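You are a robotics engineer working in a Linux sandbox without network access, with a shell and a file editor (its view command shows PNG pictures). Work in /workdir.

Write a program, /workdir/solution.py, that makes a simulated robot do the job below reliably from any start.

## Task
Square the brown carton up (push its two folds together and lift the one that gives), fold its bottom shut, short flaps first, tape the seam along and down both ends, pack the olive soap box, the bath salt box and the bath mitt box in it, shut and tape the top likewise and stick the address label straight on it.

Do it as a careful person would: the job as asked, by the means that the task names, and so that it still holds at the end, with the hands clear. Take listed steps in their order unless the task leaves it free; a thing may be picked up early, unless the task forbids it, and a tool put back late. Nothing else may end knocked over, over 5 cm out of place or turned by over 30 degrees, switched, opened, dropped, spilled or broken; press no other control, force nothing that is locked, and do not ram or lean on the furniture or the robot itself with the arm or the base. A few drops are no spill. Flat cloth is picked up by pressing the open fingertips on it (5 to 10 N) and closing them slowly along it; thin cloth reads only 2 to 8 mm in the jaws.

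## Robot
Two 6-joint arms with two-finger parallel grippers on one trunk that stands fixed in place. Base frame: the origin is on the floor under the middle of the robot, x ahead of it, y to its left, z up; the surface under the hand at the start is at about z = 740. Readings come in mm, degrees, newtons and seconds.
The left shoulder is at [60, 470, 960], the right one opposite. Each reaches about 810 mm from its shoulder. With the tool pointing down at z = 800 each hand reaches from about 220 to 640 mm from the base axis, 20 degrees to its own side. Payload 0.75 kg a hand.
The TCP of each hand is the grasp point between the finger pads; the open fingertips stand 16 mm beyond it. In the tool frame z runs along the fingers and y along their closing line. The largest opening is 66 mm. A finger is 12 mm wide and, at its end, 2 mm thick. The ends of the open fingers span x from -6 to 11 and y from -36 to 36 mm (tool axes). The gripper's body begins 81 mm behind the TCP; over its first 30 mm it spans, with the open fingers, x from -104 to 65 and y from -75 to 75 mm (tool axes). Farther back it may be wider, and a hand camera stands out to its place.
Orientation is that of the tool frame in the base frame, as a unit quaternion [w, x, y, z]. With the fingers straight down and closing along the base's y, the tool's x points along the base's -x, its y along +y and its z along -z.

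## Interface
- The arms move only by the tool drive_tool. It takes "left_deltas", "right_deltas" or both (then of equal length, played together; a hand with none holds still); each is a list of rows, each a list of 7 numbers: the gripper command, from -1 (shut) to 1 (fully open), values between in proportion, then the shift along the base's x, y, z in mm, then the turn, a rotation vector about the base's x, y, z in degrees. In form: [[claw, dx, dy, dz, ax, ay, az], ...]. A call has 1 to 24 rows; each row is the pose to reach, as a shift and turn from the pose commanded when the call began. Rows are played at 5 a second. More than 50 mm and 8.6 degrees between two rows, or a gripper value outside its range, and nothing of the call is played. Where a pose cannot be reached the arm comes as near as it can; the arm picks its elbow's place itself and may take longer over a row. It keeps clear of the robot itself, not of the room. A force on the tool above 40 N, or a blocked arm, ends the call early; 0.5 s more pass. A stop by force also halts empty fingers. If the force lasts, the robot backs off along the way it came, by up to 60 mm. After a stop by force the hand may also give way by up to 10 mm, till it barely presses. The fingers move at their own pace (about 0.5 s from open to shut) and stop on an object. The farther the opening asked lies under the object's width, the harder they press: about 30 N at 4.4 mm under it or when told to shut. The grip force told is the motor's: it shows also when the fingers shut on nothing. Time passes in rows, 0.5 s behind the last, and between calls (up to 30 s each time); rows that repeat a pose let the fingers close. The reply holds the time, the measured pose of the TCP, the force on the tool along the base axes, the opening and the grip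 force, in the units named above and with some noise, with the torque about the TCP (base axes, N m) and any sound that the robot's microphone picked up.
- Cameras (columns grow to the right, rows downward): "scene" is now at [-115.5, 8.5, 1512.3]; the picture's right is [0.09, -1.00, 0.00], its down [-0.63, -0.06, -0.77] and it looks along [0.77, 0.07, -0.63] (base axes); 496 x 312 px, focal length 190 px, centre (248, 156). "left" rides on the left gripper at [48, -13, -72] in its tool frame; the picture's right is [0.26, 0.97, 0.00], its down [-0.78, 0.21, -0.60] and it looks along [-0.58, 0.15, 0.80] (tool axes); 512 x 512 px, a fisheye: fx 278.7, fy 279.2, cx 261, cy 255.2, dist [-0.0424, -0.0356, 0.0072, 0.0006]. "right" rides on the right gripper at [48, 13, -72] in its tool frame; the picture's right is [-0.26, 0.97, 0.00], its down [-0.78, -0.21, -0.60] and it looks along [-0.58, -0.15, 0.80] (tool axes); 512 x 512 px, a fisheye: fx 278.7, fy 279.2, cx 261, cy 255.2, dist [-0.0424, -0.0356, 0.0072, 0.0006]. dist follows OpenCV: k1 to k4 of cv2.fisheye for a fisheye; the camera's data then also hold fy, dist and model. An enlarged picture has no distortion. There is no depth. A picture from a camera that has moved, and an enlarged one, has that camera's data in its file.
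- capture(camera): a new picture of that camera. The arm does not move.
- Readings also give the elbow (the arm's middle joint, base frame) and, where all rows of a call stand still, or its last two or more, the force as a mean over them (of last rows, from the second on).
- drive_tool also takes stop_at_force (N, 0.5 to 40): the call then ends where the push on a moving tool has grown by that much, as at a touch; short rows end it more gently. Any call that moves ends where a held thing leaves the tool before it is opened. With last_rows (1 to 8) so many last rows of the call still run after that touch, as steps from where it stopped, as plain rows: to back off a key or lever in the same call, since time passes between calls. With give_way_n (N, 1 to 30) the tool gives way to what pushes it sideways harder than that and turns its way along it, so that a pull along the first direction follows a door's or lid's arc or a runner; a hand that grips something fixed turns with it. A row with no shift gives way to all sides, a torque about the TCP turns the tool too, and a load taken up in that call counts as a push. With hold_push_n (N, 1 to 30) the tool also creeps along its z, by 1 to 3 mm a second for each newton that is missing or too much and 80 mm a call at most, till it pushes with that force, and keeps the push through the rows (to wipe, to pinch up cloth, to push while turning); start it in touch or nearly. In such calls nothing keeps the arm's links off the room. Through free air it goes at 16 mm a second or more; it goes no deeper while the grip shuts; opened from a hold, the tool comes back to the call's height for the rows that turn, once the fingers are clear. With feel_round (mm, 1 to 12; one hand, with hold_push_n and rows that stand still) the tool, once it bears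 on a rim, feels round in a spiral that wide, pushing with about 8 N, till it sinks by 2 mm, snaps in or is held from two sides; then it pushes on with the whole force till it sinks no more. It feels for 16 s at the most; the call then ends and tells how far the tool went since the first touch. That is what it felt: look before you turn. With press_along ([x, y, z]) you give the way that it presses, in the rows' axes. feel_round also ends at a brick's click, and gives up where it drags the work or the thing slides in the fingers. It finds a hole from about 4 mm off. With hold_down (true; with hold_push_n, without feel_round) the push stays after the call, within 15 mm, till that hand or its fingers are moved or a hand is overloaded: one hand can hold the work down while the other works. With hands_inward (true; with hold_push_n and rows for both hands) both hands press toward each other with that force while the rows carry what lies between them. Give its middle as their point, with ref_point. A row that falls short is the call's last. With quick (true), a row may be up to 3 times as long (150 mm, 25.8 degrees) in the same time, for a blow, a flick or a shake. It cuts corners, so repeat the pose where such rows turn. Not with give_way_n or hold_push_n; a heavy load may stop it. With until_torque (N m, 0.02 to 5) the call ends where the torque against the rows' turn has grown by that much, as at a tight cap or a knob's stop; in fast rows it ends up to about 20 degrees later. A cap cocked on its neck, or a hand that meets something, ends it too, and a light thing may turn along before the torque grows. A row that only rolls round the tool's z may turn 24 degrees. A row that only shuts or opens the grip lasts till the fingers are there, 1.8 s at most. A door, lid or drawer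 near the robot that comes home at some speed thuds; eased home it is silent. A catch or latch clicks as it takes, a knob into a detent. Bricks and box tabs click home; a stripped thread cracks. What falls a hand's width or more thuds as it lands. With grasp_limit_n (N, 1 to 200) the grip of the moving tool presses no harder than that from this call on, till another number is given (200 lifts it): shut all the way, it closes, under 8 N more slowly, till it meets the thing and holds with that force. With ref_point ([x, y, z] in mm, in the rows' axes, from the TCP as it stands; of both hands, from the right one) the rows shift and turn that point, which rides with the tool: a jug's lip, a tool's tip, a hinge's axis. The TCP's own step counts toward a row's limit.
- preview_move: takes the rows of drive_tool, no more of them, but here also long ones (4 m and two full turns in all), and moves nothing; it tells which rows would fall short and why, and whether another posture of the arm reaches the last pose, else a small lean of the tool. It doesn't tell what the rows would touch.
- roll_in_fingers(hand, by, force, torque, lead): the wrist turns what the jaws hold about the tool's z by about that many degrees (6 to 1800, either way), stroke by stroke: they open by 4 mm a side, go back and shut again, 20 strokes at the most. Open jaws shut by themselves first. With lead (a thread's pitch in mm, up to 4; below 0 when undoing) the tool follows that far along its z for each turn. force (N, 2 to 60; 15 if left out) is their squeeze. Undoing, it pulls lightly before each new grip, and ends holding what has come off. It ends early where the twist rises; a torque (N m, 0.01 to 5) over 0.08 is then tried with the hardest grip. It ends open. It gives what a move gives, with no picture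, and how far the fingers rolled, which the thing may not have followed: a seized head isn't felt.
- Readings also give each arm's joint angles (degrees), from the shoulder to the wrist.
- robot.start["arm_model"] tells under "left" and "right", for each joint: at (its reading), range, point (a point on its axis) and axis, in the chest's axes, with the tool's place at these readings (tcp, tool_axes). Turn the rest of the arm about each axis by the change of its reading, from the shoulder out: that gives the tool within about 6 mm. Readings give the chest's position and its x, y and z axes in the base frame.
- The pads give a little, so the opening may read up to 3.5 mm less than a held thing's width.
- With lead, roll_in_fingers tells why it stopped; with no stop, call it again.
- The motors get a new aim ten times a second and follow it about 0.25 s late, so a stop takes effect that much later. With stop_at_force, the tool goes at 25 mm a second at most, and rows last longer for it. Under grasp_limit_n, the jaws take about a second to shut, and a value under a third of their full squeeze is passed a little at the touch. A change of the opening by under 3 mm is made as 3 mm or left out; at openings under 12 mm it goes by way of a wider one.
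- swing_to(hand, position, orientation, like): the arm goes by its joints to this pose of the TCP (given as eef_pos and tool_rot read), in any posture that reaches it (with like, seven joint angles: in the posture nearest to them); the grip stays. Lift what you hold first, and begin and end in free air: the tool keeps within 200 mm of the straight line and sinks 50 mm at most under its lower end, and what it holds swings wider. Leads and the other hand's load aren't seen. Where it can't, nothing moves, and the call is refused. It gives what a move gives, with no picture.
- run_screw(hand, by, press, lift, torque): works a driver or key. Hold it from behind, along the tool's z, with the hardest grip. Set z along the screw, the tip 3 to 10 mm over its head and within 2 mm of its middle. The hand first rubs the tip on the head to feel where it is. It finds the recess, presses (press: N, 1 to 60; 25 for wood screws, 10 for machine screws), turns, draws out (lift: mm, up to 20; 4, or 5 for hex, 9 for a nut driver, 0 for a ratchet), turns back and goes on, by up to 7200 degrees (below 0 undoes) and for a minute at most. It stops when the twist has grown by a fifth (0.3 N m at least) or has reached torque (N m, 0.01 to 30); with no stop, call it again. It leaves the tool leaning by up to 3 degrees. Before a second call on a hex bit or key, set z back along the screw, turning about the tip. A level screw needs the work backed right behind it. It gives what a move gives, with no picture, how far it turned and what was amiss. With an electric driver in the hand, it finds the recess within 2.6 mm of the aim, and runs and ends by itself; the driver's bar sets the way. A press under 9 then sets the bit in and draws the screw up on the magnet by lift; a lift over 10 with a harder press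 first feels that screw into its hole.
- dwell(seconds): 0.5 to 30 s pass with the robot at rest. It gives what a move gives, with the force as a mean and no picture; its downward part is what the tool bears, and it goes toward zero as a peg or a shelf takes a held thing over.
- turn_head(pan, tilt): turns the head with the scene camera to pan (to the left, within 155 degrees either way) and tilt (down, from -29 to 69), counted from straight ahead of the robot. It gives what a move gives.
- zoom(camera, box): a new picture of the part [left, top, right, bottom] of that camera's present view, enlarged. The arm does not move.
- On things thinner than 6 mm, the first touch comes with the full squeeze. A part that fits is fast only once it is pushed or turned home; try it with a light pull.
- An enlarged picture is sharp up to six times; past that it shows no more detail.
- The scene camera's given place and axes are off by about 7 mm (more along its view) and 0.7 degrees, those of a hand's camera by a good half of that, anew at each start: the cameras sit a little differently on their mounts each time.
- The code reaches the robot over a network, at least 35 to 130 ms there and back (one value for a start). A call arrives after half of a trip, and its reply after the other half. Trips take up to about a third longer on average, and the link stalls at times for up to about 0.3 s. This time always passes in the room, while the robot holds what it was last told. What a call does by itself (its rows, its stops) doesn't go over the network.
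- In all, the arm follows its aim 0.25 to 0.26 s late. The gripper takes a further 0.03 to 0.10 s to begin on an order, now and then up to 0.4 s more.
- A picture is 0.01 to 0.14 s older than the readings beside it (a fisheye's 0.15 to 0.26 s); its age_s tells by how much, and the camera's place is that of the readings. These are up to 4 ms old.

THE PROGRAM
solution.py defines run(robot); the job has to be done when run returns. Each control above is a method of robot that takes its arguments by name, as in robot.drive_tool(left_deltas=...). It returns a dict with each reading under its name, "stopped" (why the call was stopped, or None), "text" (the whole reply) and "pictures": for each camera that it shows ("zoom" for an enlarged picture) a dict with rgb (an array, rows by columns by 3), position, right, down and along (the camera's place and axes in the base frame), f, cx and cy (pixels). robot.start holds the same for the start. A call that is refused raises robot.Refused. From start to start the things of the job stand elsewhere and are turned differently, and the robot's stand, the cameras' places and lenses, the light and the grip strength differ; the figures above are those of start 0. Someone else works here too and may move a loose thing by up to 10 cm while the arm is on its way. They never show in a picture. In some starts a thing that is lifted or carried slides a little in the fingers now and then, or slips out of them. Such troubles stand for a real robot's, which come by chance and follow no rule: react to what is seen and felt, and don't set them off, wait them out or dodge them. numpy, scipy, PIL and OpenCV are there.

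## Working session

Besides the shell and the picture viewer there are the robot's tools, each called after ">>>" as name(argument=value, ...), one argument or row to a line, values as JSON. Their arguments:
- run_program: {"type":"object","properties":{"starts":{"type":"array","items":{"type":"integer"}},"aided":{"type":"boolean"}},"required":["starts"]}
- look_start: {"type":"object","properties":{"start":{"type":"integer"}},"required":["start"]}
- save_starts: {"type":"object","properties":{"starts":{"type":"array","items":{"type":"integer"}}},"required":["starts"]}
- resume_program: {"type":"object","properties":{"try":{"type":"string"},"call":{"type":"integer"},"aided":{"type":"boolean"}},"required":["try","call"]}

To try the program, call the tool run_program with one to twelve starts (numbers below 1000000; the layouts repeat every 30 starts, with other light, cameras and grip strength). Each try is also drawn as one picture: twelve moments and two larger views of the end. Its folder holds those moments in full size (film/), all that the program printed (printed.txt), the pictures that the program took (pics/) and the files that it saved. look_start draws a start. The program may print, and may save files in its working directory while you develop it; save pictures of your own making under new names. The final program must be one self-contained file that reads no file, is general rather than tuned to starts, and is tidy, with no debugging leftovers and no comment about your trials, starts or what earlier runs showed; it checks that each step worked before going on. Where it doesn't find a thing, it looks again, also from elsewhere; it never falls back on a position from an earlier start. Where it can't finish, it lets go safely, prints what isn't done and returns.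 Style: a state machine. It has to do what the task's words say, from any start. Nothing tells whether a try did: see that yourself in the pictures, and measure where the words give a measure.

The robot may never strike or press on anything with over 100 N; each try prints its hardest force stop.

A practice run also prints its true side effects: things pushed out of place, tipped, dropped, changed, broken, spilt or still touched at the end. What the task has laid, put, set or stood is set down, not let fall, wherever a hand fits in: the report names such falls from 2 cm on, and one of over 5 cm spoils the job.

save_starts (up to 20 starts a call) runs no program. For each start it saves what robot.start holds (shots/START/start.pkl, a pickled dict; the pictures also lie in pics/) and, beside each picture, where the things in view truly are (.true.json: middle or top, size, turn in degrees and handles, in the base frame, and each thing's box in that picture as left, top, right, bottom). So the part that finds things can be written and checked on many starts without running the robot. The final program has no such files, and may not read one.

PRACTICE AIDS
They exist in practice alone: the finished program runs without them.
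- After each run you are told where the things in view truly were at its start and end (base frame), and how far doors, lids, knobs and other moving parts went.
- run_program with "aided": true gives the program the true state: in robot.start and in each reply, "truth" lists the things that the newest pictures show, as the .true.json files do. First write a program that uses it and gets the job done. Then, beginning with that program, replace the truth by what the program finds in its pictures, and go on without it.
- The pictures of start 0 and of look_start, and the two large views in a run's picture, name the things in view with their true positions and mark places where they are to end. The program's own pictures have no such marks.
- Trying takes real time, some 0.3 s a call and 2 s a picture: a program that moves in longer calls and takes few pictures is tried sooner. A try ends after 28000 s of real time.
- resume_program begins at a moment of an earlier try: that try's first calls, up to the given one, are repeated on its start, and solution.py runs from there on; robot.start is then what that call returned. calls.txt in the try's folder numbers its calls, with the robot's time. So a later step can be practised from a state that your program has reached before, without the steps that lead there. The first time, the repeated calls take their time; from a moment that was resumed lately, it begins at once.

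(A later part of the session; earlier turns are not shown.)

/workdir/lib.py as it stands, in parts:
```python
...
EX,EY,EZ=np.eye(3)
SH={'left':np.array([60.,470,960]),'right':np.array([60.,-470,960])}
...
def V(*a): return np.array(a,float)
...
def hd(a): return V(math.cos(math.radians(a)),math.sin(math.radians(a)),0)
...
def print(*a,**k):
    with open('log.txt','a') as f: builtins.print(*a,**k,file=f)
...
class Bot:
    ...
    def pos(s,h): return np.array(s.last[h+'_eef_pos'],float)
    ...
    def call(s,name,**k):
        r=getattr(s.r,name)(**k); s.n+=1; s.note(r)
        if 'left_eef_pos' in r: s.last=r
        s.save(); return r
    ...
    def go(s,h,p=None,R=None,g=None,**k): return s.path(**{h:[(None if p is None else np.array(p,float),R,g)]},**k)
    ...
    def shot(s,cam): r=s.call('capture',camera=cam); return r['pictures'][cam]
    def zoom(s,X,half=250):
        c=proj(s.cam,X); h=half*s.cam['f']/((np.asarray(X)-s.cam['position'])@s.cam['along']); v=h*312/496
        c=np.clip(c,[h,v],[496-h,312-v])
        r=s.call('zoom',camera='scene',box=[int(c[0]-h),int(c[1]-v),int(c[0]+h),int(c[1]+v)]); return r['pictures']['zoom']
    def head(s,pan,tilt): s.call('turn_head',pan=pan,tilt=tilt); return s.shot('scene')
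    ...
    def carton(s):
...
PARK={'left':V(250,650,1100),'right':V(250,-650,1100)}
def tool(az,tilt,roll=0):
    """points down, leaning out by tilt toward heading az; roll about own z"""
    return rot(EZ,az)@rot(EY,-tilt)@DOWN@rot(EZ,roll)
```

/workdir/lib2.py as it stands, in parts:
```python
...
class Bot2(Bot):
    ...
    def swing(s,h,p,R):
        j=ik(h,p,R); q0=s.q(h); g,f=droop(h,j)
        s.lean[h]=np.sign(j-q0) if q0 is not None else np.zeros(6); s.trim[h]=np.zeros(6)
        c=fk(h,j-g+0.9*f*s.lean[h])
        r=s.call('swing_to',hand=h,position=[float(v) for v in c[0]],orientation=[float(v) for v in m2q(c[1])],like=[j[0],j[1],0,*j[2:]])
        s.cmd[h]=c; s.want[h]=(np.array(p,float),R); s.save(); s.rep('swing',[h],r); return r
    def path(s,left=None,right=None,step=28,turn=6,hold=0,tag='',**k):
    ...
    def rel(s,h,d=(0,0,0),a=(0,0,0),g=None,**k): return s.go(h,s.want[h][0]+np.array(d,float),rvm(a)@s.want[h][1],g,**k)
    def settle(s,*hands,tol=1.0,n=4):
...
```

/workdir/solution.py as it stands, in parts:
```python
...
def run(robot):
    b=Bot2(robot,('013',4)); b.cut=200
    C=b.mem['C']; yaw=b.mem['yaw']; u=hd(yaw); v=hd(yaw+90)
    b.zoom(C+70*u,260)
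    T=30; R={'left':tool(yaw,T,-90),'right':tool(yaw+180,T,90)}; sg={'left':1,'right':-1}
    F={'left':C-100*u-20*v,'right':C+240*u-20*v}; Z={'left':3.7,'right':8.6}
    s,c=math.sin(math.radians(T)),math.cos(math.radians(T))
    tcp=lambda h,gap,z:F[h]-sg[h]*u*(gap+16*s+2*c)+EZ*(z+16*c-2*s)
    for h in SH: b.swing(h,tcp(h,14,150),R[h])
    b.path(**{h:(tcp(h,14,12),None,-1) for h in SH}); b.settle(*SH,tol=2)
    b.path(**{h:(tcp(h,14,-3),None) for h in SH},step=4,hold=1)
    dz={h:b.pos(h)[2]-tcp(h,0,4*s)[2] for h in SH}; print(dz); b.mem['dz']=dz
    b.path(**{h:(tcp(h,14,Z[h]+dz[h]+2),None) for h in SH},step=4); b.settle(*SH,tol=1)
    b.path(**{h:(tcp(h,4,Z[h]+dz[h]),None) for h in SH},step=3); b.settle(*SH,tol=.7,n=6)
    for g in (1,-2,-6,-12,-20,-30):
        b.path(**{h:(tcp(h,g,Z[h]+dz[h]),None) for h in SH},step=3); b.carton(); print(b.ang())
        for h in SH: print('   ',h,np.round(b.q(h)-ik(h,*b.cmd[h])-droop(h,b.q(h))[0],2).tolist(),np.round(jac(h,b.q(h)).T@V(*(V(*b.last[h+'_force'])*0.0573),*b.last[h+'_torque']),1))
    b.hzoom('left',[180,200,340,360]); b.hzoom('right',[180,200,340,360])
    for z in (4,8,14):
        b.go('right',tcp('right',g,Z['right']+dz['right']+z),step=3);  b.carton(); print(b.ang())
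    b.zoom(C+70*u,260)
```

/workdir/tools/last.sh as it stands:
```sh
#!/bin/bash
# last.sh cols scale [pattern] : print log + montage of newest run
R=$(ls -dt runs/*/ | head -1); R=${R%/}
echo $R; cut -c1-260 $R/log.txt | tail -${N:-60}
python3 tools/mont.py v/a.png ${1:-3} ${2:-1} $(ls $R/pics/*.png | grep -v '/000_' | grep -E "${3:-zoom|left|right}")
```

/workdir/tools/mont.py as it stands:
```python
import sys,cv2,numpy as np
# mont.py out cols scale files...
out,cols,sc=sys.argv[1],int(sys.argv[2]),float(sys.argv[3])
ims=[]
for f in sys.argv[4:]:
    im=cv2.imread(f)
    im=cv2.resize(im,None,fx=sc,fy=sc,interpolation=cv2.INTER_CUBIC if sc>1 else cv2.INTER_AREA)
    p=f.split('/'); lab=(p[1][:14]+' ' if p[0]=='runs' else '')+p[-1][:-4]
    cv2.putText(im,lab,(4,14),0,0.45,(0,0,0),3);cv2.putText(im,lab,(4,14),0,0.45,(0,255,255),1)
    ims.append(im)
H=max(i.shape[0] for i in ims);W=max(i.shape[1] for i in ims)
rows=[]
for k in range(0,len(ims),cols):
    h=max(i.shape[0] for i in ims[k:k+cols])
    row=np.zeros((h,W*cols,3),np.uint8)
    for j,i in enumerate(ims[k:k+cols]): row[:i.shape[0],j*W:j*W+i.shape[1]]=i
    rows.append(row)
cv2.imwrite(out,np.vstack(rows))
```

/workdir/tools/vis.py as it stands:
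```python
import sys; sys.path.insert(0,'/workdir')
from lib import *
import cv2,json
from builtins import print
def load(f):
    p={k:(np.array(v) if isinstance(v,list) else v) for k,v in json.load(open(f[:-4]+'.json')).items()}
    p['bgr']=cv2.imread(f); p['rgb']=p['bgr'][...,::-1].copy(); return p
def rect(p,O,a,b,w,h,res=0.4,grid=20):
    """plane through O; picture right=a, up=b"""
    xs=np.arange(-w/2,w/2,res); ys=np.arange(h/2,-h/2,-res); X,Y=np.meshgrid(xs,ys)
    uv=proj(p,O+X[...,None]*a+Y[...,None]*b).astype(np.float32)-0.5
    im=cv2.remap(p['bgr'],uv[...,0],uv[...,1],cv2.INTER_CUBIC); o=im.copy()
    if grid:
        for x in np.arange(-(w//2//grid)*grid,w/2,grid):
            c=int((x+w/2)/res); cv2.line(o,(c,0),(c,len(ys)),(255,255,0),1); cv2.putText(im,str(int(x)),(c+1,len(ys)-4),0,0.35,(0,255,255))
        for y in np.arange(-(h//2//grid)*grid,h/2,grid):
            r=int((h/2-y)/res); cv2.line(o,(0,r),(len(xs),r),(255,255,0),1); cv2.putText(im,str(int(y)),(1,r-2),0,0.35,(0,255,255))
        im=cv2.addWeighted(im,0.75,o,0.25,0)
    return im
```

>>> resume_program(
  try="013_start6",
  call=4,
  aided=true,
)

```text
start 6: the program crashed; ended at 6 s after 0 calls; force stops 0; side effects: none; picture: runs/014_start6/film.png
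truly, at the start (base frame, mm): brown carton middle [372.0, 64.0, 742.0], turned -96.0 degrees; olive soap box middle [434.0, 440.0, 776.0], turned -156.0 degrees; brown carton inside top [330.0, 68.0, 813.0], turned -96.0 degrees; bath salt box middle [430.0, 353.0, 781.0], turned -156.0 degrees; bath mitt box middle [494.0, 296.0, 779.0], turned -156.0 degrees; address label middle [432.0, -455.0, 815.0], turned -90.0 degrees; brown carton back wall middle [358.0, -75.0, 751.0], turned to 178.0 degrees (shut 90.0, open 0.0); brown carton back bottom flap middle [275.0, -67.0, 751.0], turned to 0.0 degrees (shut 90.0, open 0.0); brown carton back top flap middle [442.0, -83.0, 751.0], turned to 0.0 degrees (shut 90.0, open 0.0); brown carton left wall middle [375.0, 94.0, 748.0], turned to 2.0 degrees (shut 90.0, open 0.0); brown carton front bottom flap middle [288.0, 72.0, 742.0], turned to 0.0 degrees (shut 90.0, open 0.0); brown carton left bottom flap middle [295.0, 102.0, 748.0], turned to 0.0 degrees (shut 90.0, open 0.0); brown carton front top flap middle [455.0, 56.0, 742.0], turned to 0.0 degrees (shut 90.0, open 0.0); brown carton left top flap middle [454.0, 87.0, 748.0], turned to 0.0 degrees (shut 90.0, open 0.0); gift board middle [448.0, 361.0, 744.0], turned -156.0 degrees; red tape gun middle [420.0, -310.0, 769.0], turned 0.0 degrees
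truly, at the end (base frame, mm): brown carton middle [372.0, 64.0, 742.0], turned -96.0 degrees; olive soap box middle [434.0, 440.0, 776.0], turned -156.0 degrees; brown carton inside top [330.0, 68.0, 813.0], turned -96.0 degrees; bath salt box middle [430.0, 353.0, 781.0], turned -156.0 degrees; bath mitt box middle [494.0, 296.0, 779.0], turned -156.0 degrees; address label middle [432.0, -455.0, 815.0], turned -90.0 degrees; label feeder middle [470.0, -455.0, 777.0], turned -90.0 degrees
truly, parts that move: brown carton back wall turns from 90 (shut) to 0 (open) degrees: 178 at the start, 178 to 178 on the way, 178 at the end; brown carton back bottom flap turns from 90 (shut) to 0 (open) degrees: 0 at the start, 0 to 0 on the way, 0 at the end; brown carton back top flap turns from 90 (shut) to 0 (open) degrees: 0 at the start, 0 to 0 on the way, 0 at the end; brown carton left wall turns from 90 (shut) to 0 (open) degrees: 2 at the start, 2 to 2 on the way, 2 at the end; brown carton front bottom flap turns from 90 (shut) to 0 (open) degrees: 0 at the start, 0 to 0 on the way, 0 at the end; brown carton left bottom flap turns from 90 (shut) to 0 (open) degrees: 0 at the start, 0 to 0 on the way, 0 at the end; brown carton front top flap turns from 90 (shut) to 0 (open) degrees: 0 at the start, 0 to 0 on the way, 0 at the end; brown carton left top flap turns from 90 (shut) to 0 (open) degrees: 0 at the start, 0 to 0 on the way, 0 at the end
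Traceback (most recent call last):
  File "solution.py", line 5, in run
    C=b.mem['C']; yaw=b.mem['yaw']; u=hd(yaw); v=hd(yaw+90)
      ~~~~~^^^^^
KeyError: 'C'
```

```bash
cd /workdir && tools/last.sh 2 1.3
```

```text
runs/014_start6cut: runs/014_start6/log.txt: No such file or directory
Traceback (most recent call last):
  File "/workdir/tools/mont.py", line 11, in <module>
    H=max(i.shape[0] for i in ims);W=max(i.shape[1] for i in ims)
ValueError: max() iterable argument is empty
```

View /workdir/v/a.png

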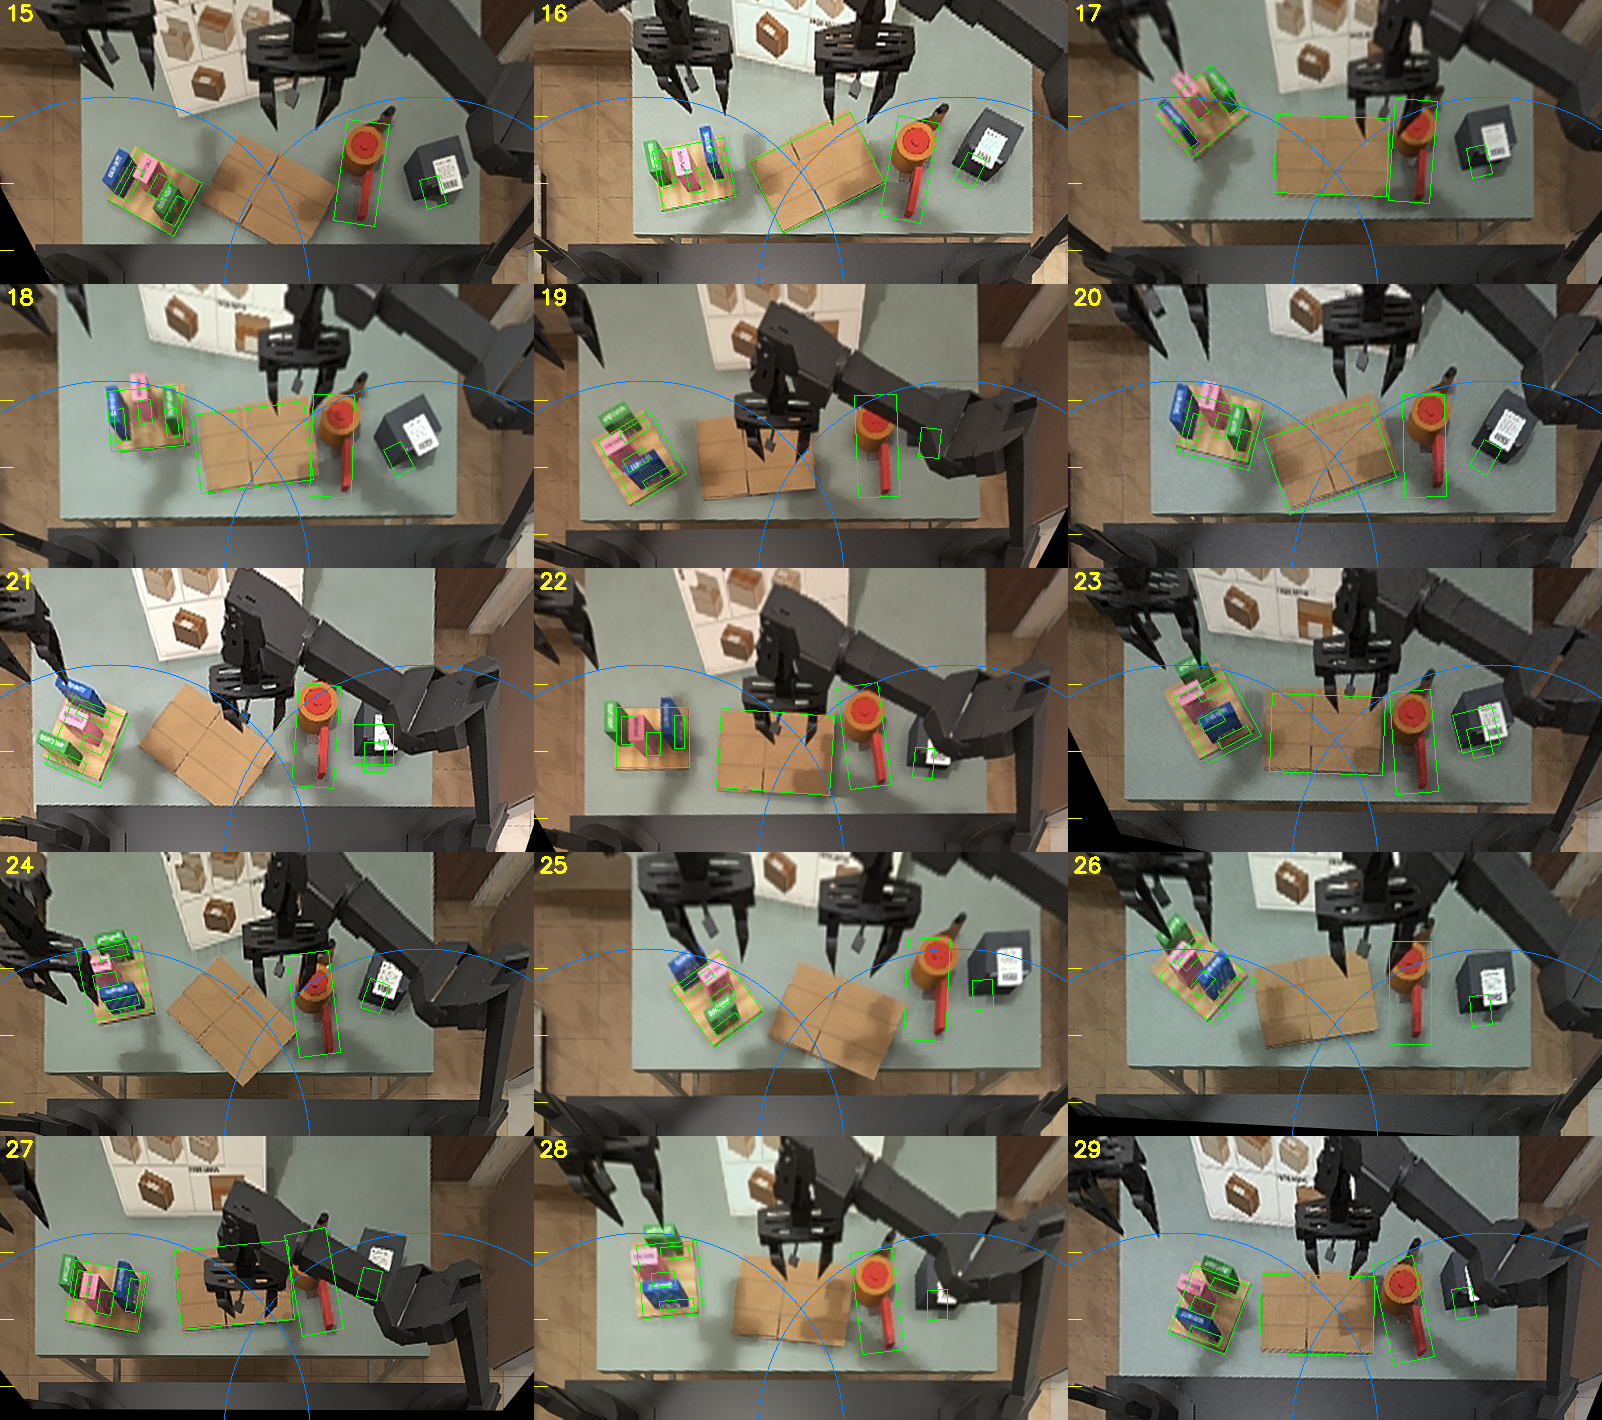

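```bash
cd /workdir && sed -i "s/('013',4)/('013',5)/" solution.py && cat > tools/last.sh <<'E'
#!/bin/bash
# last.sh cols scale [pattern] : print log + montage of newest run
R=$(ls -dt runs/*/ | head -1); R=${R%/}; rm -f v/a.png
echo $R; cut -c1-${W:-220} $R/log.txt | tail -${N:-60}
F=$(ls $R/pics/*.png 2>/dev/null| grep -v '/000_' | grep -E "${3:-zoom|left|right}")
[ -n "$F" ] && python3 tools/mont.py v/a.png ${1:-3} ${2:-1} $F
E
```

```text
(no output)
```

>>> resume_program(
  try="013_start6",
  call=5,
  aided=true,
)

```text
start 6: the program ran to its end; ended at 35 s after 29 calls; force stops 0; side effects: parcel is still touched; parcel right is still touched; picture: runs/015_start6/film.png
truly, at the start (base frame, mm): brown carton middle [372.0, 64.0, 742.0], turned -96.0 degrees; olive soap box middle [434.0, 440.0, 776.0], turned -156.0 degrees; brown carton inside top [330.0, 68.0, 813.0], turned -96.0 degrees; bath salt box middle [430.0, 353.0, 781.0], turned -156.0 degrees; bath mitt box middle [494.0, 296.0, 779.0], turned -156.0 degrees; address label middle [432.0, -455.0, 815.0], turned -90.0 degrees; brown carton back wall middle [358.0, -75.0, 751.0], turned to 178.0 degrees (shut 90.0, open 0.0); brown carton back bottom flap middle [275.0, -67.0, 751.0], turned to 0.0 degrees (shut 90.0, open 0.0); brown carton back top flap middle [442.0, -83.0, 751.0], turned to 0.0 degrees (shut 90.0, open 0.0); brown carton left wall middle [375.0, 94.0, 748.0], turned to 2.0 degrees (shut 90.0, open 0.0); brown carton front bottom flap middle [288.0, 72.0, 742.0], turned to 0.0 degrees (shut 90.0, open 0.0); brown carton left bottom flap middle [295.0, 102.0, 748.0], turned to 0.0 degrees (shut 90.0, open 0.0); brown carton front top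 flap middle [455.0, 56.0, 742.0], turned to 0.0 degrees (shut 90.0, open 0.0); brown carton left top flap middle [454.0, 87.0, 748.0], turned to 0.0 degrees (shut 90.0, open 0.0); gift board middle [448.0, 361.0, 744.0], turned -156.0 degrees; red tape gun middle [420.0, -310.0, 769.0], turned 0.0 degrees
truly, at the end (base frame, mm): brown carton middle [383.0, 64.0, 745.0], turned -96.0 degrees; olive soap box middle [434.0, 440.0, 776.0], turned -156.0 degrees; brown carton inside top [341.0, 70.0, 817.0], turned -96.0 degrees; bath salt box middle [430.0, 353.0, 781.0], turned -156.0 degrees; bath mitt box middle [494.0, 296.0, 779.0], turned -156.0 degrees; address label middle [432.0, -455.0, 815.0], turned -90.0 degrees; brown carton left wall middle [386.0, 94.0, 751.0], turned to 2.0 degrees (shut 90.0, open 0.0); brown carton right wall middle [365.0, -106.0, 751.0], turned to 2.0 degrees (shut 90.0, open 0.0); brown carton right bottom flap middle [286.0, -97.0, 751.0], turned to -0.0 degrees (shut 90.0, open 0.0); brown carton left bottom flap middle [306.0, 102.0, 751.0], turned to 0.0 degrees (shut 90.0, open 0.0); brown carton back wall middle [368.0, -75.0, 757.0], turned to 178.0 degrees (shut 90.0, open 0.0); brown carton left top flap middle [465.0, 86.0, 750.0], turned to 0.0 degrees (shut 90.0, open 0.0); brown carton back bottom flap middle [285.0, -67.0, 757.0], turned to 0.0 degrees (shut 90.0, open 0.0); brown carton front bottom flap middle [299.0, 72.0, 745.0], turned to 0.0 degrees (shut 90.0, open 0.0); brown carton front top flap middle [466.0, 55.0, 745.0], turned to 0.0 degrees (shut 90.0, open 0.0); brown carton back top flap middle [452.0, -84.0, 757.0], turned to 0.0 degrees (shut 90.0, open 0.0)
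truly, parts that move: brown carton back wall turns from 90 (shut) to 0 (open) degrees: 178 at the start, 178 to 178 on the way, 178 at the end; brown carton back bottom flap turns from 90 (shut) to 0 (open) degrees: 0 at the start, 0 to 0 on the way, 0 at the end; brown carton back top flap turns from 90 (shut) to 0 (open) degrees: 0 at the start, 0 to 0 on the way, 0 at the end; brown carton left wall turns from 90 (shut) to 0 (open) degrees: 2 at the start, 2 to 2 on the way, 2 at the end; brown carton front bottom flap turns from 90 (shut) to 0 (open) degrees: 0 at the start, 0 to 0 on the way, 0 at the end; brown carton left bottom flap turns from 90 (shut) to 0 (open) degrees: 0 at the start, 0 to 0 on the way, 0 at the end; brown carton front top flap turns from 90 (shut) to 0 (open) degrees: 0 at the start, 0 to 0 on the way, 0 at the end; brown carton left top flap turns from 90 (shut) to 0 (open) degrees: 0 at the start, 0 to 0 on the way, 0 at the end
```

```bash
cd /workdir && tools/last.sh 2 1
```

```text
runs/015_start6
[7] swing L p(365,188,904) e(0.4,-0.6,1.0) F(2,0,4) w66 
[8] swing R p(325,-196,903) e(0.8,0.2,0.5) F(1,0,5) w66 
[9]  L p(366,187,766) e(1.0,-2.0,1.3) F(-3,2,4) w0 R p(326,-194,767) e(1.8,2.4,2.5) F(-2,0,4) w0 
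[10] settle L p(368,187,766) e(2.5,-2.2,0.7) F(2,-2,2) w0 R p(326,-196,765) e(1.0,0.6,-0.1) F(2,1,3) w0 
[11] settle L p(366,189,764) e(0.9,-0.1,-0.8) F(5,-4,-5) w0 
[12]  L p(365,190,753) e(0.1,0.8,2.7) F(-9,9,17) w0 R p(325,-197,754) e(0.6,-0.4,3.9) F(-14,-16,28) w0 
{'left': np.float64(-2.256406460551034), 'right': np.float64(-1.056406460551102)}
[13]  L p(363,192,754) e(-1.8,2.4,-2.5) F(5,-4,-7) w0 R p(325,-197,760) e(0.6,-1.2,-2.1) F(5,3,-6) w0 
[14] settle L p(364,190,756) e(-1.5,1.3,-0.1) F(2,-1,-6) w0 R p(324,-198,761) e(-0.7,-1.3,-1.2) F(0,-1,-6) w0 
[15] settle L p(366,190,757) e(0.5,0.5,0.7) F(-4,4,2) w0 R p(324,-196,762) e(-0.0,-0.0,-0.4) F(0,0,-4) w0 
[16]  L p(365,180,756) e(1.3,0.9,1.3) F(-5,4,4) w0 R p(326,-187,761) e(0.0,-0.5,1.0) F(-4,-4,4) w0 
[17] settle L p(366,178,755) e(1.7,-0.9,0.8) F(-6,4,3) w0 R p(327,-186,760) e(1.2,0.4,0.0) F(-5,-4,4) w0 
[18] settle L p(365,178,754) e(0.6,-1.1,-0.2) F(0,0,3) w0 R p(326,-186,761) e(0.7,0.7,0.2) F(4,2,-5) w0 
[19] settle L p(364,178,754) e(-0.5,-1.2,-0.3) F(5,-3,-4) w0 R p(326,-185,761) e(0.2,1.1,0.3) F(5,4,-6) w0 
[20] settle L p(363,179,754) e(-0.6,-0.1,0.1) F(4,-4,-6) w0 R p(324,-186,760) e(-1.3,0.3,-0.3) F(5,3,-5) w0 
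[21] settle R p(324,-186,760) e(-1.6,-0.2,-0.4) F(0,0,-3) w0 
[22] settle L p(364,180,754) e(0.0,0.3,-0.5) F(6,-3,-5) w0 R p(326,-187,760) e(-0.1,-0.8,-0.3) F(-2,-1,-5) w0 
[23]  L p(364,177,755) e(0.3,1.1,0.5) F(-4,4,3) w0 R p(326,-184,761) e(0.5,-1.1,0.8) F(-5,-4,3) w0 
   T[23] C(372,64,742) yaw=-96 tilt=0 LW=2
2.0
    left [-0.18, -0.68, 0.46, -0.12, 0.07, 0.1] [ 0.2  0.1  1.8 -0.4  0.9 -0.1]
    right [-0.1, -0.74, 0.57, 0.02, -0.05, 0.21] [ 0.3  0.3  2.3 -0.3  0.6  0.1]
[24]  L p(364,174,755) e(0.4,1.1,1.1) F(-4,4,5) w0 R p(327,-181,763) e(1.2,-0.4,2.2) F(-5,-5,5) w0 
   T[24] C(372,64,742) yaw=-96 tilt=0 LW=2
2.0
    left [-0.25, -0.84, 0.47, 0.15, 0.21, -0.16] [ 0.1 -0.6  1.7 -0.4  1.  -0.1]
    right [-0.1, -0.9, 0.34, -0.96, 0.09, 1.03] [ 0.1 -0.3  2.3 -0.3  0.7  0.1]
[25]  L p(364,172,754) e(0.6,2.5,0.0) F(-6,4,4) w0 R p(328,-177,762) e(1.1,-1.0,1.4) F(-5,-5,4) w0 
   T[25] C(371,64,742) yaw=-95 tilt=0 LW=2
2.0
    left [-0.34, -0.81, 0.71, 0.4, -0.15, -0.62] [ 0.6 -0.3  2.1 -0.5  1.2 -0.1]
    right [-0.21, -0.77, 0.37, -0.81, 0.2, 0.77] [ 0.1 -0.3  2.2 -0.2  0.7  0.1]
[26]  L p(367,172,754) e(4.4,8.4,-0.7) F(-6,9,7) w0 R p(330,-177,760) e(2.9,-6.5,-0.9) F(-8,-11,8) w0 
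   T[26] C(373,64,743) yaw=-95 tilt=0 LW=2
2.0
    left [-1.33, -0.77, 0.79, 0.12, 0.06, -0.73] [-0.9 -0.6  3.1 -0.7  1.1  0. ]
    right [-0.95, -0.61, 0.72, -0.56, 0.07, 0.0] [-0.6 -0.3  4.2 -0.6  0.8  0. ]
[27]  L p(370,171,753) e(8.7,16.0,-1.4) F(-7,16,11) w0 R p(334,-176,758) e(5.6,-14.1,-2.5) F(-11,-19,11) w0 
   T[27] C(375,64,742) yaw=-95 tilt=0 LW=2
2.0
    left [-2.45, -0.89, 1.24, 0.24, -0.08, -1.49] [-2.8 -1.3  4.2 -1.1  1.1  0. ]
    right [-1.99, -0.67, 1.08, -1.79, 0.1, 0.45] [-2.  -0.   7.  -1.1  0.7  0. ]
[28]  L p(377,171,753) e(16.6,25.8,-1.2) F(-11,25,15) w0 R p(338,-176,754) e(9.1,-23.7,-5.9) F(-13,-27,12) w0 
   T[28] C(381,64,742) yaw=-96 tilt=0 LW=2
2.0
    left [-3.93, -1.12, 1.39, -0.74, -0.17, -1.01] [-4.6 -1.5  6.4 -1.8  1.3 -0. ]
    right [-3.2, -0.55, 1.78, -1.31, -0.2, -0.62] [-3.6  0.9  9.4 -1.6  0.4  0. ]
[31]  R p(340,-176,755) e(10.4,-23.5,-9.8) F(-1,-17,-6) w0 
   T[31] C(382,64,742) yaw=-96 tilt=0 LW=2
2.0
[32]  R p(340,-176,757) e(11.1,-23.9,-11.8) F(4,-13,-9) w0 
   T[32] C(383,64,743) yaw=-96 tilt=0 LW=2
2.0
[33]  R p(340,-176,764) e(10.6,-24.1,-10.8) F(3,-12,-9) w0 
   T[33] C(383,64,745) yaw=-96 tilt=1 LW=2
2.0
```

View /workdir/v/a.png

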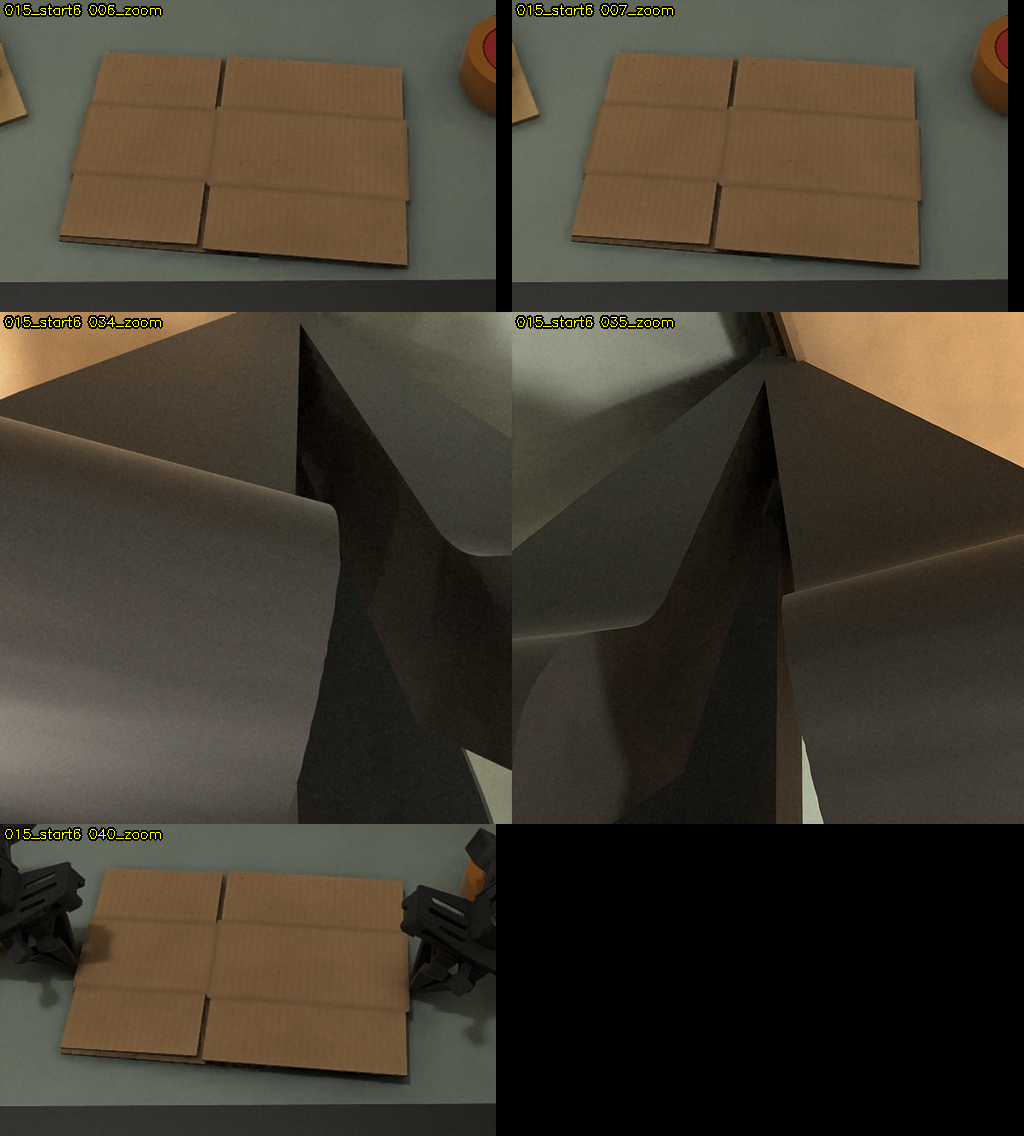

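```bash
cd /workdir
cat > solution.py <<'E'
import sys; sys.path.insert(0,'/workdir')
from lib2 import *
def run(robot):
    b=Bot2(robot); b.cut=200
    for h in SH: b.swing(h,PARK[h],tool(0,0))
    b.head(0,52); b.zoom(V(470,0,740),300)
    t=b.truth['brown carton']; C=V(*t['centre']); yaw=t['yaw']; u=hd(yaw); v=hd(yaw+90); C[2]=740
    b.mem.update(C=C,yaw=yaw); print(C,yaw)
    b.quiet=True
    Rr=tool(50,25,0); P=C+190*u+30*v+EZ*12-16*Rr[:,2]
    b.swing('right',P+EZ*120,Rr); b.go('right',P+EZ*10,g=-1); b.go('right',P-EZ*3,step=5)
    T=30; R=tool(yaw+90,T,90); s,c=math.sin(math.radians(T)),math.cos(math.radians(T))
    H=C+60*u-48*v
    tcp=lambda r,z:H-v*(r+16*s+2*c)+EZ*(z+16*c-2*s)
    b.swing('left',tcp(85,150),R); b.go('left',tcp(85,12),g=-1); b.go('left',tcp(85,-3),step=4,hold=1)
    dz=b.pos('left')[2]-tcp(0,4*s)[2]; print('dz',dz); b.mem['dz']=dz
    b.quiet=False
    b.go('left',tcp(80,8.5+dz),step=4); b.settle('left')
    b.go('left',tcp(64,8.5+dz),step=4); b.carton()
    for a in (15,30,45,60):
        b.go('left',tcp(63*math.cos(math.radians(a)),8.5+dz+63*math.sin(math.radians(a))),step=5); b.carton()
    b.zoom(C+70*u,260)
    b.rel('left',(-40,0,0)); b.carton(); b.call('dwell',seconds=3); b.carton()
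    b.zoom(C+70*u,260)
E
```

```text
(no output)
```

>>> run_program(
  starts=[3],
  aided=true,
)

```text
start 3: the program ran to its end; ended at 33 s after 25 calls; force stops 0; side effects: parcel back is still touched; picture: runs/016_start3/film.png
truly, at the start (base frame, mm): olive soap box middle [395.0, 375.0, 776.0], turned -132.0 degrees; brown carton inside top [439.0, 23.0, 813.0], turned -89.0 degrees; bath salt box middle [426.0, 293.0, 781.0], turned -132.0 degrees; bath mitt box middle [507.0, 267.0, 779.0], turned -132.0 degrees; address label middle [475.0, -552.0, 815.0], turned -69.0 degrees; brown carton back bottom flap middle [400.0, -118.0, 751.0], turned to 0.0 degrees (shut 90.0, open 0.0); brown carton back wall middle [484.0, -116.0, 751.0], turned to 178.0 degrees (shut 90.0, open 0.0); brown carton front bottom flap middle [397.0, 22.0, 742.0], turned to 0.0 degrees (shut 90.0, open 0.0); brown carton left bottom flap middle [400.0, 52.0, 748.0], turned to 0.0 degrees (shut 90.0, open 0.0); brown carton left wall middle [480.0, 54.0, 748.0], turned to 2.0 degrees (shut 90.0, open 0.0); brown carton back top flap middle [568.0, -114.0, 751.0], turned to 0.0 degrees (shut 90.0, open 0.0); red tape gun middle [432.0, -338.0, 769.0], turned -8.0 degrees; gift board middle [439.0, 308.0, 744.0], turned -132.0 degrees; brown carton front top flap middle [565.0, 26.0, 742.0], turned to 0.0 degrees (shut 90.0, open 0.0); brown carton left top flap middle [560.0, 56.0, 748.0], turned to 0.0 degrees (shut 90.0, open 0.0)
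truly, at the end (base frame, mm): olive soap box middle [395.0, 375.0, 776.0], turned -132.0 degrees; brown carton inside top [440.0, 20.0, 817.0], turned -88.0 degrees; bath salt box middle [426.0, 293.0, 781.0], turned -132.0 degrees; bath mitt box middle [507.0, 267.0, 779.0], turned -132.0 degrees; address label middle [475.0, -552.0, 815.0], turned -69.0 degrees; brown carton right wall middle [489.0, -146.0, 742.0], turned to 2.0 degrees (shut 90.0, open 0.0); brown carton back wall middle [487.0, -115.0, 749.0], turned to 178.0 degrees (shut 90.0, open 0.0); brown carton right top flap middle [568.0, -142.0, 742.0], turned to 0.0 degrees (shut 90.0, open 0.0); brown carton back top flap middle [571.0, -112.0, 749.0], turned to 0.0 degrees (shut 90.0, open 0.0); brown carton front bottom flap middle [398.0, 21.0, 745.0], turned to 0.0 degrees (shut 90.0, open 0.0); brown carton right bottom flap middle [409.0, -148.0, 742.0], turned to 0.0 degrees (shut 90.0, open 0.0); brown carton back bottom flap middle [404.0, -119.0, 750.0], turned to -1.3 degrees (shut 90.0, open 0.0); brown carton left bottom flap middle [401.0, 51.0, 753.0], turned to 0.0 degrees (shut 90.0, open 0.0); brown carton left wall middle [481.0, 54.0, 753.0], turned to 2.0 degrees (shut 90.0, open 0.0); red tape gun middle [432.0, -338.0, 769.0], turned -8.0 degrees; brown carton front top flap middle [566.0, 28.0, 745.0], turned to 0.0 degrees (shut 90.0, open 0.0)
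truly, parts that move: brown carton back bottom flap turns from 90 (shut) to 0 (open) degrees: 0 at the start, -1.3 to 0 on the way, -1.3 at the end; brown carton back wall turns from 90 (shut) to 0 (open) degrees: 178 at the start, 178 to 178 on the way, 178 at the end; brown carton front bottom flap turns from 90 (shut) to 0 (open) degrees: 0 at the start, 0 to 0 on the way, 0 at the end; brown carton left bottom flap turns from 90 (shut) to 0 (open) degrees: 0 at the start, 0 to 0 on the way, 0 at the end; brown carton left wall turns from 90 (shut) to 0 (open) degrees: 2 at the start, 2 to 2 on the way, 2 at the end; brown carton back top flap turns from 90 (shut) to 0 (open) degrees: 0 at the start, 0 to 0 on the way, 0 at the end; brown carton front top flap turns from 90 (shut) to 0 (open) degrees: 0 at the start, 0 to 0 on the way, 0 at the end; brown carton left top flap turns from 90 (shut) to 0 (open) degrees: 0 at the start, 0 to 0 on the way, 0 at the end
```

```bash
cd /workdir && tools/last.sh 3 1
```

```text
runs/016_start3
[1] swing L p(251,650,1100) e(1.3,-0.4,-0.2) F(6,4,3) w66 
[2] swing R p(250,-650,1100) e(0.3,0.4,-0.5) F(4,-4,3) w66 
[481.  24. 740.] -89.0
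dz -1.6564064605510112
[12]  L p(343,-39,759) e(-1.4,-0.5,-0.9) F(1,-3,-7) w0 
[13] settle L p(345,-38,760) e(1.1,0.3,0.3) F(5,-15,-6) w0 
[14] settle L p(345,-38,760) e(1.1,0.2,0.3) F(5,-16,-6) w0 
[15] settle L p(345,-38,760) e(0.9,0.3,0.7) F(-2,7,2) w0 
[16] settle L p(344,-38,761) e(0.1,0.2,1.0) F(-1,7,2) w0 
[17]  L p(358,-38,761) e(-1.8,-0.4,1.1) F(-6,14,3) w0 
   T[17] LW=2 C(481,24,745) yaw=-87 tilt=2
[18]  L p(363,-41,779) e(-0.4,-2.9,2.9) F(4,-10,-5) w0 
   T[18] BBF=-1 LW=2 C(482,25,745) yaw=-88 tilt=2
[19]  L p(368,-38,790) e(-1.5,-0.4,-1.1) F(0,0,-6) w0 
   T[19] BBF=-1 LW=2 C(482,25,745) yaw=-88 tilt=2
[20]  L p(378,-37,803) e(-1.7,0.4,-0.8) F(0,-1,-6) w0 
   T[20] BBF=-1 LW=2 C(482,25,745) yaw=-88 tilt=2
[21]  L p(391,-38,816) e(-1.4,-0.9,1.4) F(-7,15,2) w0 
   T[21] BBF=-1 LW=2 C(482,25,745) yaw=-88 tilt=2
[23]  L p(350,-40,814) e(-2.5,-2.0,-0.1) F(4,-16,-4) w0 
   T[23] BBF=-1 LW=2
   T[24] BBF=-1 LW=2
```

View /workdir/v/a.png

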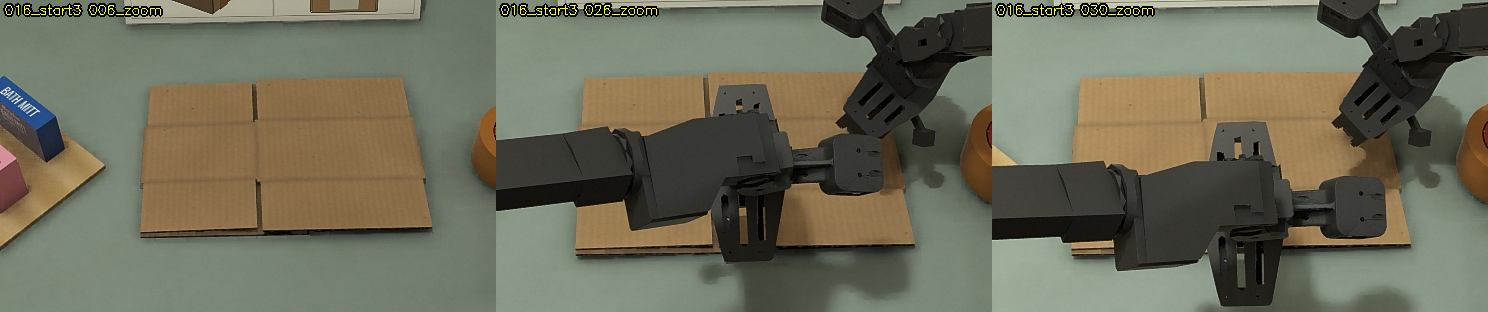

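```bash
cd /workdir && cat > solution.py <<'E'
import sys; sys.path.insert(0,'/workdir')
from lib2 import *
def run(robot):
    b=Bot2(robot,('016',5)); b.cut=200
    t=b.truth['brown carton']; C=V(*t['centre']); yaw=t['yaw']; u=hd(yaw); v=hd(yaw+90); C[2]=740
    b.mem.update(C=C,yaw=yaw)
    b.quiet=True
    Rr=tool(yaw+180,35,0); P=C+75*u+85*v+EZ*12-16*Rr[:,2]-6*Rr[:,0]
    b.swing('right',P+EZ*120,Rr); b.go('right',P+EZ*10,g=0.5); b.go('right',P-EZ*3,step=5)
    T=30; R=tool(yaw+90,T,-90); s,c=math.sin(math.radians(T)),math.cos(math.radians(T))
    H=C+70*u-48*v
    tcp=lambda r,z:H-v*(r+16*s+2*c)+EZ*(z+16*c-2*s)
    b.swing('left',tcp(85,150),R); b.go('left',tcp(85,12),g=-1); b.go('left',tcp(85,-3),step=4,hold=1)
    dz=b.pos('left')[2]-tcp(0,4*s)[2]; print('dz',dz); b.mem['dz']=dz
    b.quiet=False
    b.go('left',tcp(80,8.5+dz),step=4); b.settle('left')
    b.go('left',tcp(60,8.5+dz),step=4); b.carton(); b.shot('left')
    for a in (10,20,30,45,60):
        b.go('left',tcp(60*math.cos(math.radians(a)),8.5+dz+60*math.sin(math.radians(a))),step=5); b.carton()
    b.zoom(C+70*u,260)
    b.rel('left',(-40,0,0)); b.carton(); b.call('dwell',seconds=3); b.carton()
    b.zoom(C+70*u,260)
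E
```

```text
(no output)
```

>>> resume_program(
  try="016_start3",
  call=5,
  aided=true,
)

```text
start 3: the program ran to its end; ended at 36 s after 22 calls; force stops 0; side effects: parcel back top is still touched; picture: runs/017_start3/film.png
truly, at the start (base frame, mm): olive soap box middle [395.0, 375.0, 776.0], turned -132.0 degrees; brown carton inside top [439.0, 23.0, 813.0], turned -89.0 degrees; bath salt box middle [426.0, 293.0, 781.0], turned -132.0 degrees; bath mitt box middle [507.0, 267.0, 779.0], turned -132.0 degrees; address label middle [475.0, -552.0, 815.0], turned -69.0 degrees; brown carton back bottom flap middle [400.0, -118.0, 751.0], turned to 0.0 degrees (shut 90.0, open 0.0); brown carton back wall middle [484.0, -116.0, 751.0], turned to 178.0 degrees (shut 90.0, open 0.0); brown carton front bottom flap middle [397.0, 22.0, 742.0], turned to 0.0 degrees (shut 90.0, open 0.0); brown carton left bottom flap middle [400.0, 52.0, 748.0], turned to 0.0 degrees (shut 90.0, open 0.0); brown carton left wall middle [480.0, 54.0, 748.0], turned to 2.0 degrees (shut 90.0, open 0.0); brown carton back top flap middle [568.0, -114.0, 751.0], turned to 0.0 degrees (shut 90.0, open 0.0); red tape gun middle [432.0, -338.0, 769.0], turned -8.0 degrees; gift board middle [439.0, 308.0, 744.0], turned -132.0 degrees; brown carton front top flap middle [565.0, 26.0, 742.0], turned to 0.0 degrees (shut 90.0, open 0.0); brown carton left top flap middle [560.0, 56.0, 748.0], turned to 0.0 degrees (shut 90.0, open 0.0)
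truly, at the end (base frame, mm): olive soap box middle [395.0, 375.0, 776.0], turned -132.0 degrees; bath mitt box middle [507.0, 267.0, 779.0], turned -132.0 degrees; address label middle [475.0, -552.0, 815.0], turned -69.0 degrees; brown carton back top flap middle [569.0, -114.0, 750.0], turned to 0.6 degrees (shut 90.0, open 0.0); brown carton front top flap middle [565.0, 26.0, 742.0], turned to 0.0 degrees (shut 90.0, open 0.0); brown carton back wall middle [485.0, -116.0, 751.0], turned to 178.0 degrees (shut 90.0, open 0.0); brown carton left top flap middle [560.0, 56.0, 748.0], turned to 0.0 degrees (shut 90.0, open 0.0); brown carton back bottom flap middle [401.0, -118.0, 751.0], turned to 0.0 degrees (shut 90.0, open 0.0); brown carton front bottom flap middle [397.0, 22.0, 742.0], turned to 0.0 degrees (shut 90.0, open 0.0); brown carton left wall middle [480.0, 54.0, 748.0], turned to 2.0 degrees (shut 90.0, open 0.0); brown carton right bottom flap middle [406.0, -148.0, 744.0], turned to -0.0 degrees (shut 90.0, open 0.0); brown carton left bottom flap middle [400.0, 52.0, 748.0], turned to 0.0 degrees (shut 90.0, open 0.0); carton leaflet middle [820.0, -39.0, 873.0], turned -88.0 degrees; red tape gun middle [432.0, -338.0, 769.0], turned -8.0 degrees; gift board middle [439.0, 308.0, 744.0], turned -132.0 degrees
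truly, parts that move: brown carton back bottom flap turns from 90 (shut) to 0 (open) degrees: 0 at the start, 0 to 0 on the way, 0 at the end; brown carton back wall turns from 90 (shut) to 0 (open) degrees: 178 at the start, 178 to 178 on the way, 178 at the end; brown carton front bottom flap turns from 90 (shut) to 0 (open) degrees: 0 at the start, 0 to 0 on the way, 0 at the end; brown carton left bottom flap turns from 90 (shut) to 0 (open) degrees: 0 at the start, 0 to 0 on the way, 0 at the end; brown carton left wall turns from 90 (shut) to 0 (open) degrees: 2 at the start, 2 to 2 on the way, 2 at the end; brown carton back top flap turns from 90 (shut) to 0 (open) degrees: 0 at the start, 0 to 0.6 on the way, 0.6 at the end; brown carton front top flap turns from 90 (shut) to 0 (open) degrees: 0 at the start, 0 to 0 on the way, 0 at the end; brown carton left top flap turns from 90 (shut) to 0 (open) degrees: 0 at the start, 0 to 0 on the way, 0 at the end
```

```bash
cd /workdir && tools/last.sh 4 0.8
```

```text
runs/017_start3
   ! margin right 0.1
   ! margin left -4.3
[10]  L p(338,-49,812) e(-1.3,-0.8,47.4) F(1,-4,2) w0 left hand out of reach, approached as far as the arm can: row 4 (row 4: joint 6 at its end (1 is at the shoulder); short by 19.0 mm and 0.0 degrees)
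   ! margin left -5.0
dz 41.14359353944894
   ! margin left -4.9
[12]  L p(344,-47,844) e(-0.4,1.4,41.7) F(0,-2,-5) w0 
   ! margin left -1.2
[13] settle L p(345,-46,841) e(0.3,2.9,38.3) F(3,-9,1) w0 
   ! margin left -1.2
[14] settle L p(344,-47,811) e(-0.6,1.2,8.4) F(2,-3,4) w0 
   ! margin left -1.2
[15] settle L p(342,-44,800) e(-2.1,3.9,-2.0) F(-6,13,2) w0 left hand out of reach, approached as far as the arm can: row 1 (row 1: joint 6 at its end (1 is at the shoulder); short by 8.0 mm and 1.0 degrees)
   ! margin left -1.2
[16] settle L p(345,-48,802) e(0.5,0.2,-0.6) F(-4,12,2) w0 
   ! margin left -0.6
[17]  L p(364,-48,800) e(-1.0,0.5,-2.1) F(-7,14,3) w0 
   T[17] LW=2 C(481,24,742) yaw=-89 tilt=0
[19]  L p(366,-51,809) e(1.0,-2.7,-3.5) F(1,-3,-6) w0 
   T[19] LW=2 C(481,24,742) yaw=-89 tilt=0
[20]  L p(369,-51,819) e(0.6,-2.8,-3.7) F(1,-2,-5) w0 
   T[20] LW=2 C(481,24,742) yaw=-89 tilt=0
[21]  L p(374,-52,829) e(1.2,-3.8,-3.4) F(0,0,-5) w0 
   T[21] LW=2 C(481,24,742) yaw=-89 tilt=0
[22]  L p(384,-52,844) e(2.2,-4.5,-0.6) F(-2,5,-3) w0 
   T[22] LW=2 C(481,24,742) yaw=-89 tilt=0
[23]  L p(398,-51,852) e(3.2,-3.2,-3.0) F(-8,17,0) w0 
   T[23] LW=2 C(481,24,742) yaw=-89 tilt=0
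[25]  L p(356,-54,851) e(1.7,-6.7,-3.3) F(7,-18,-2) w0 
   T[25] LW=2 C(481,24,742) yaw=-89 tilt=0
   T[26] LW=2 C(481,24,742) yaw=-89 tilt=0
```

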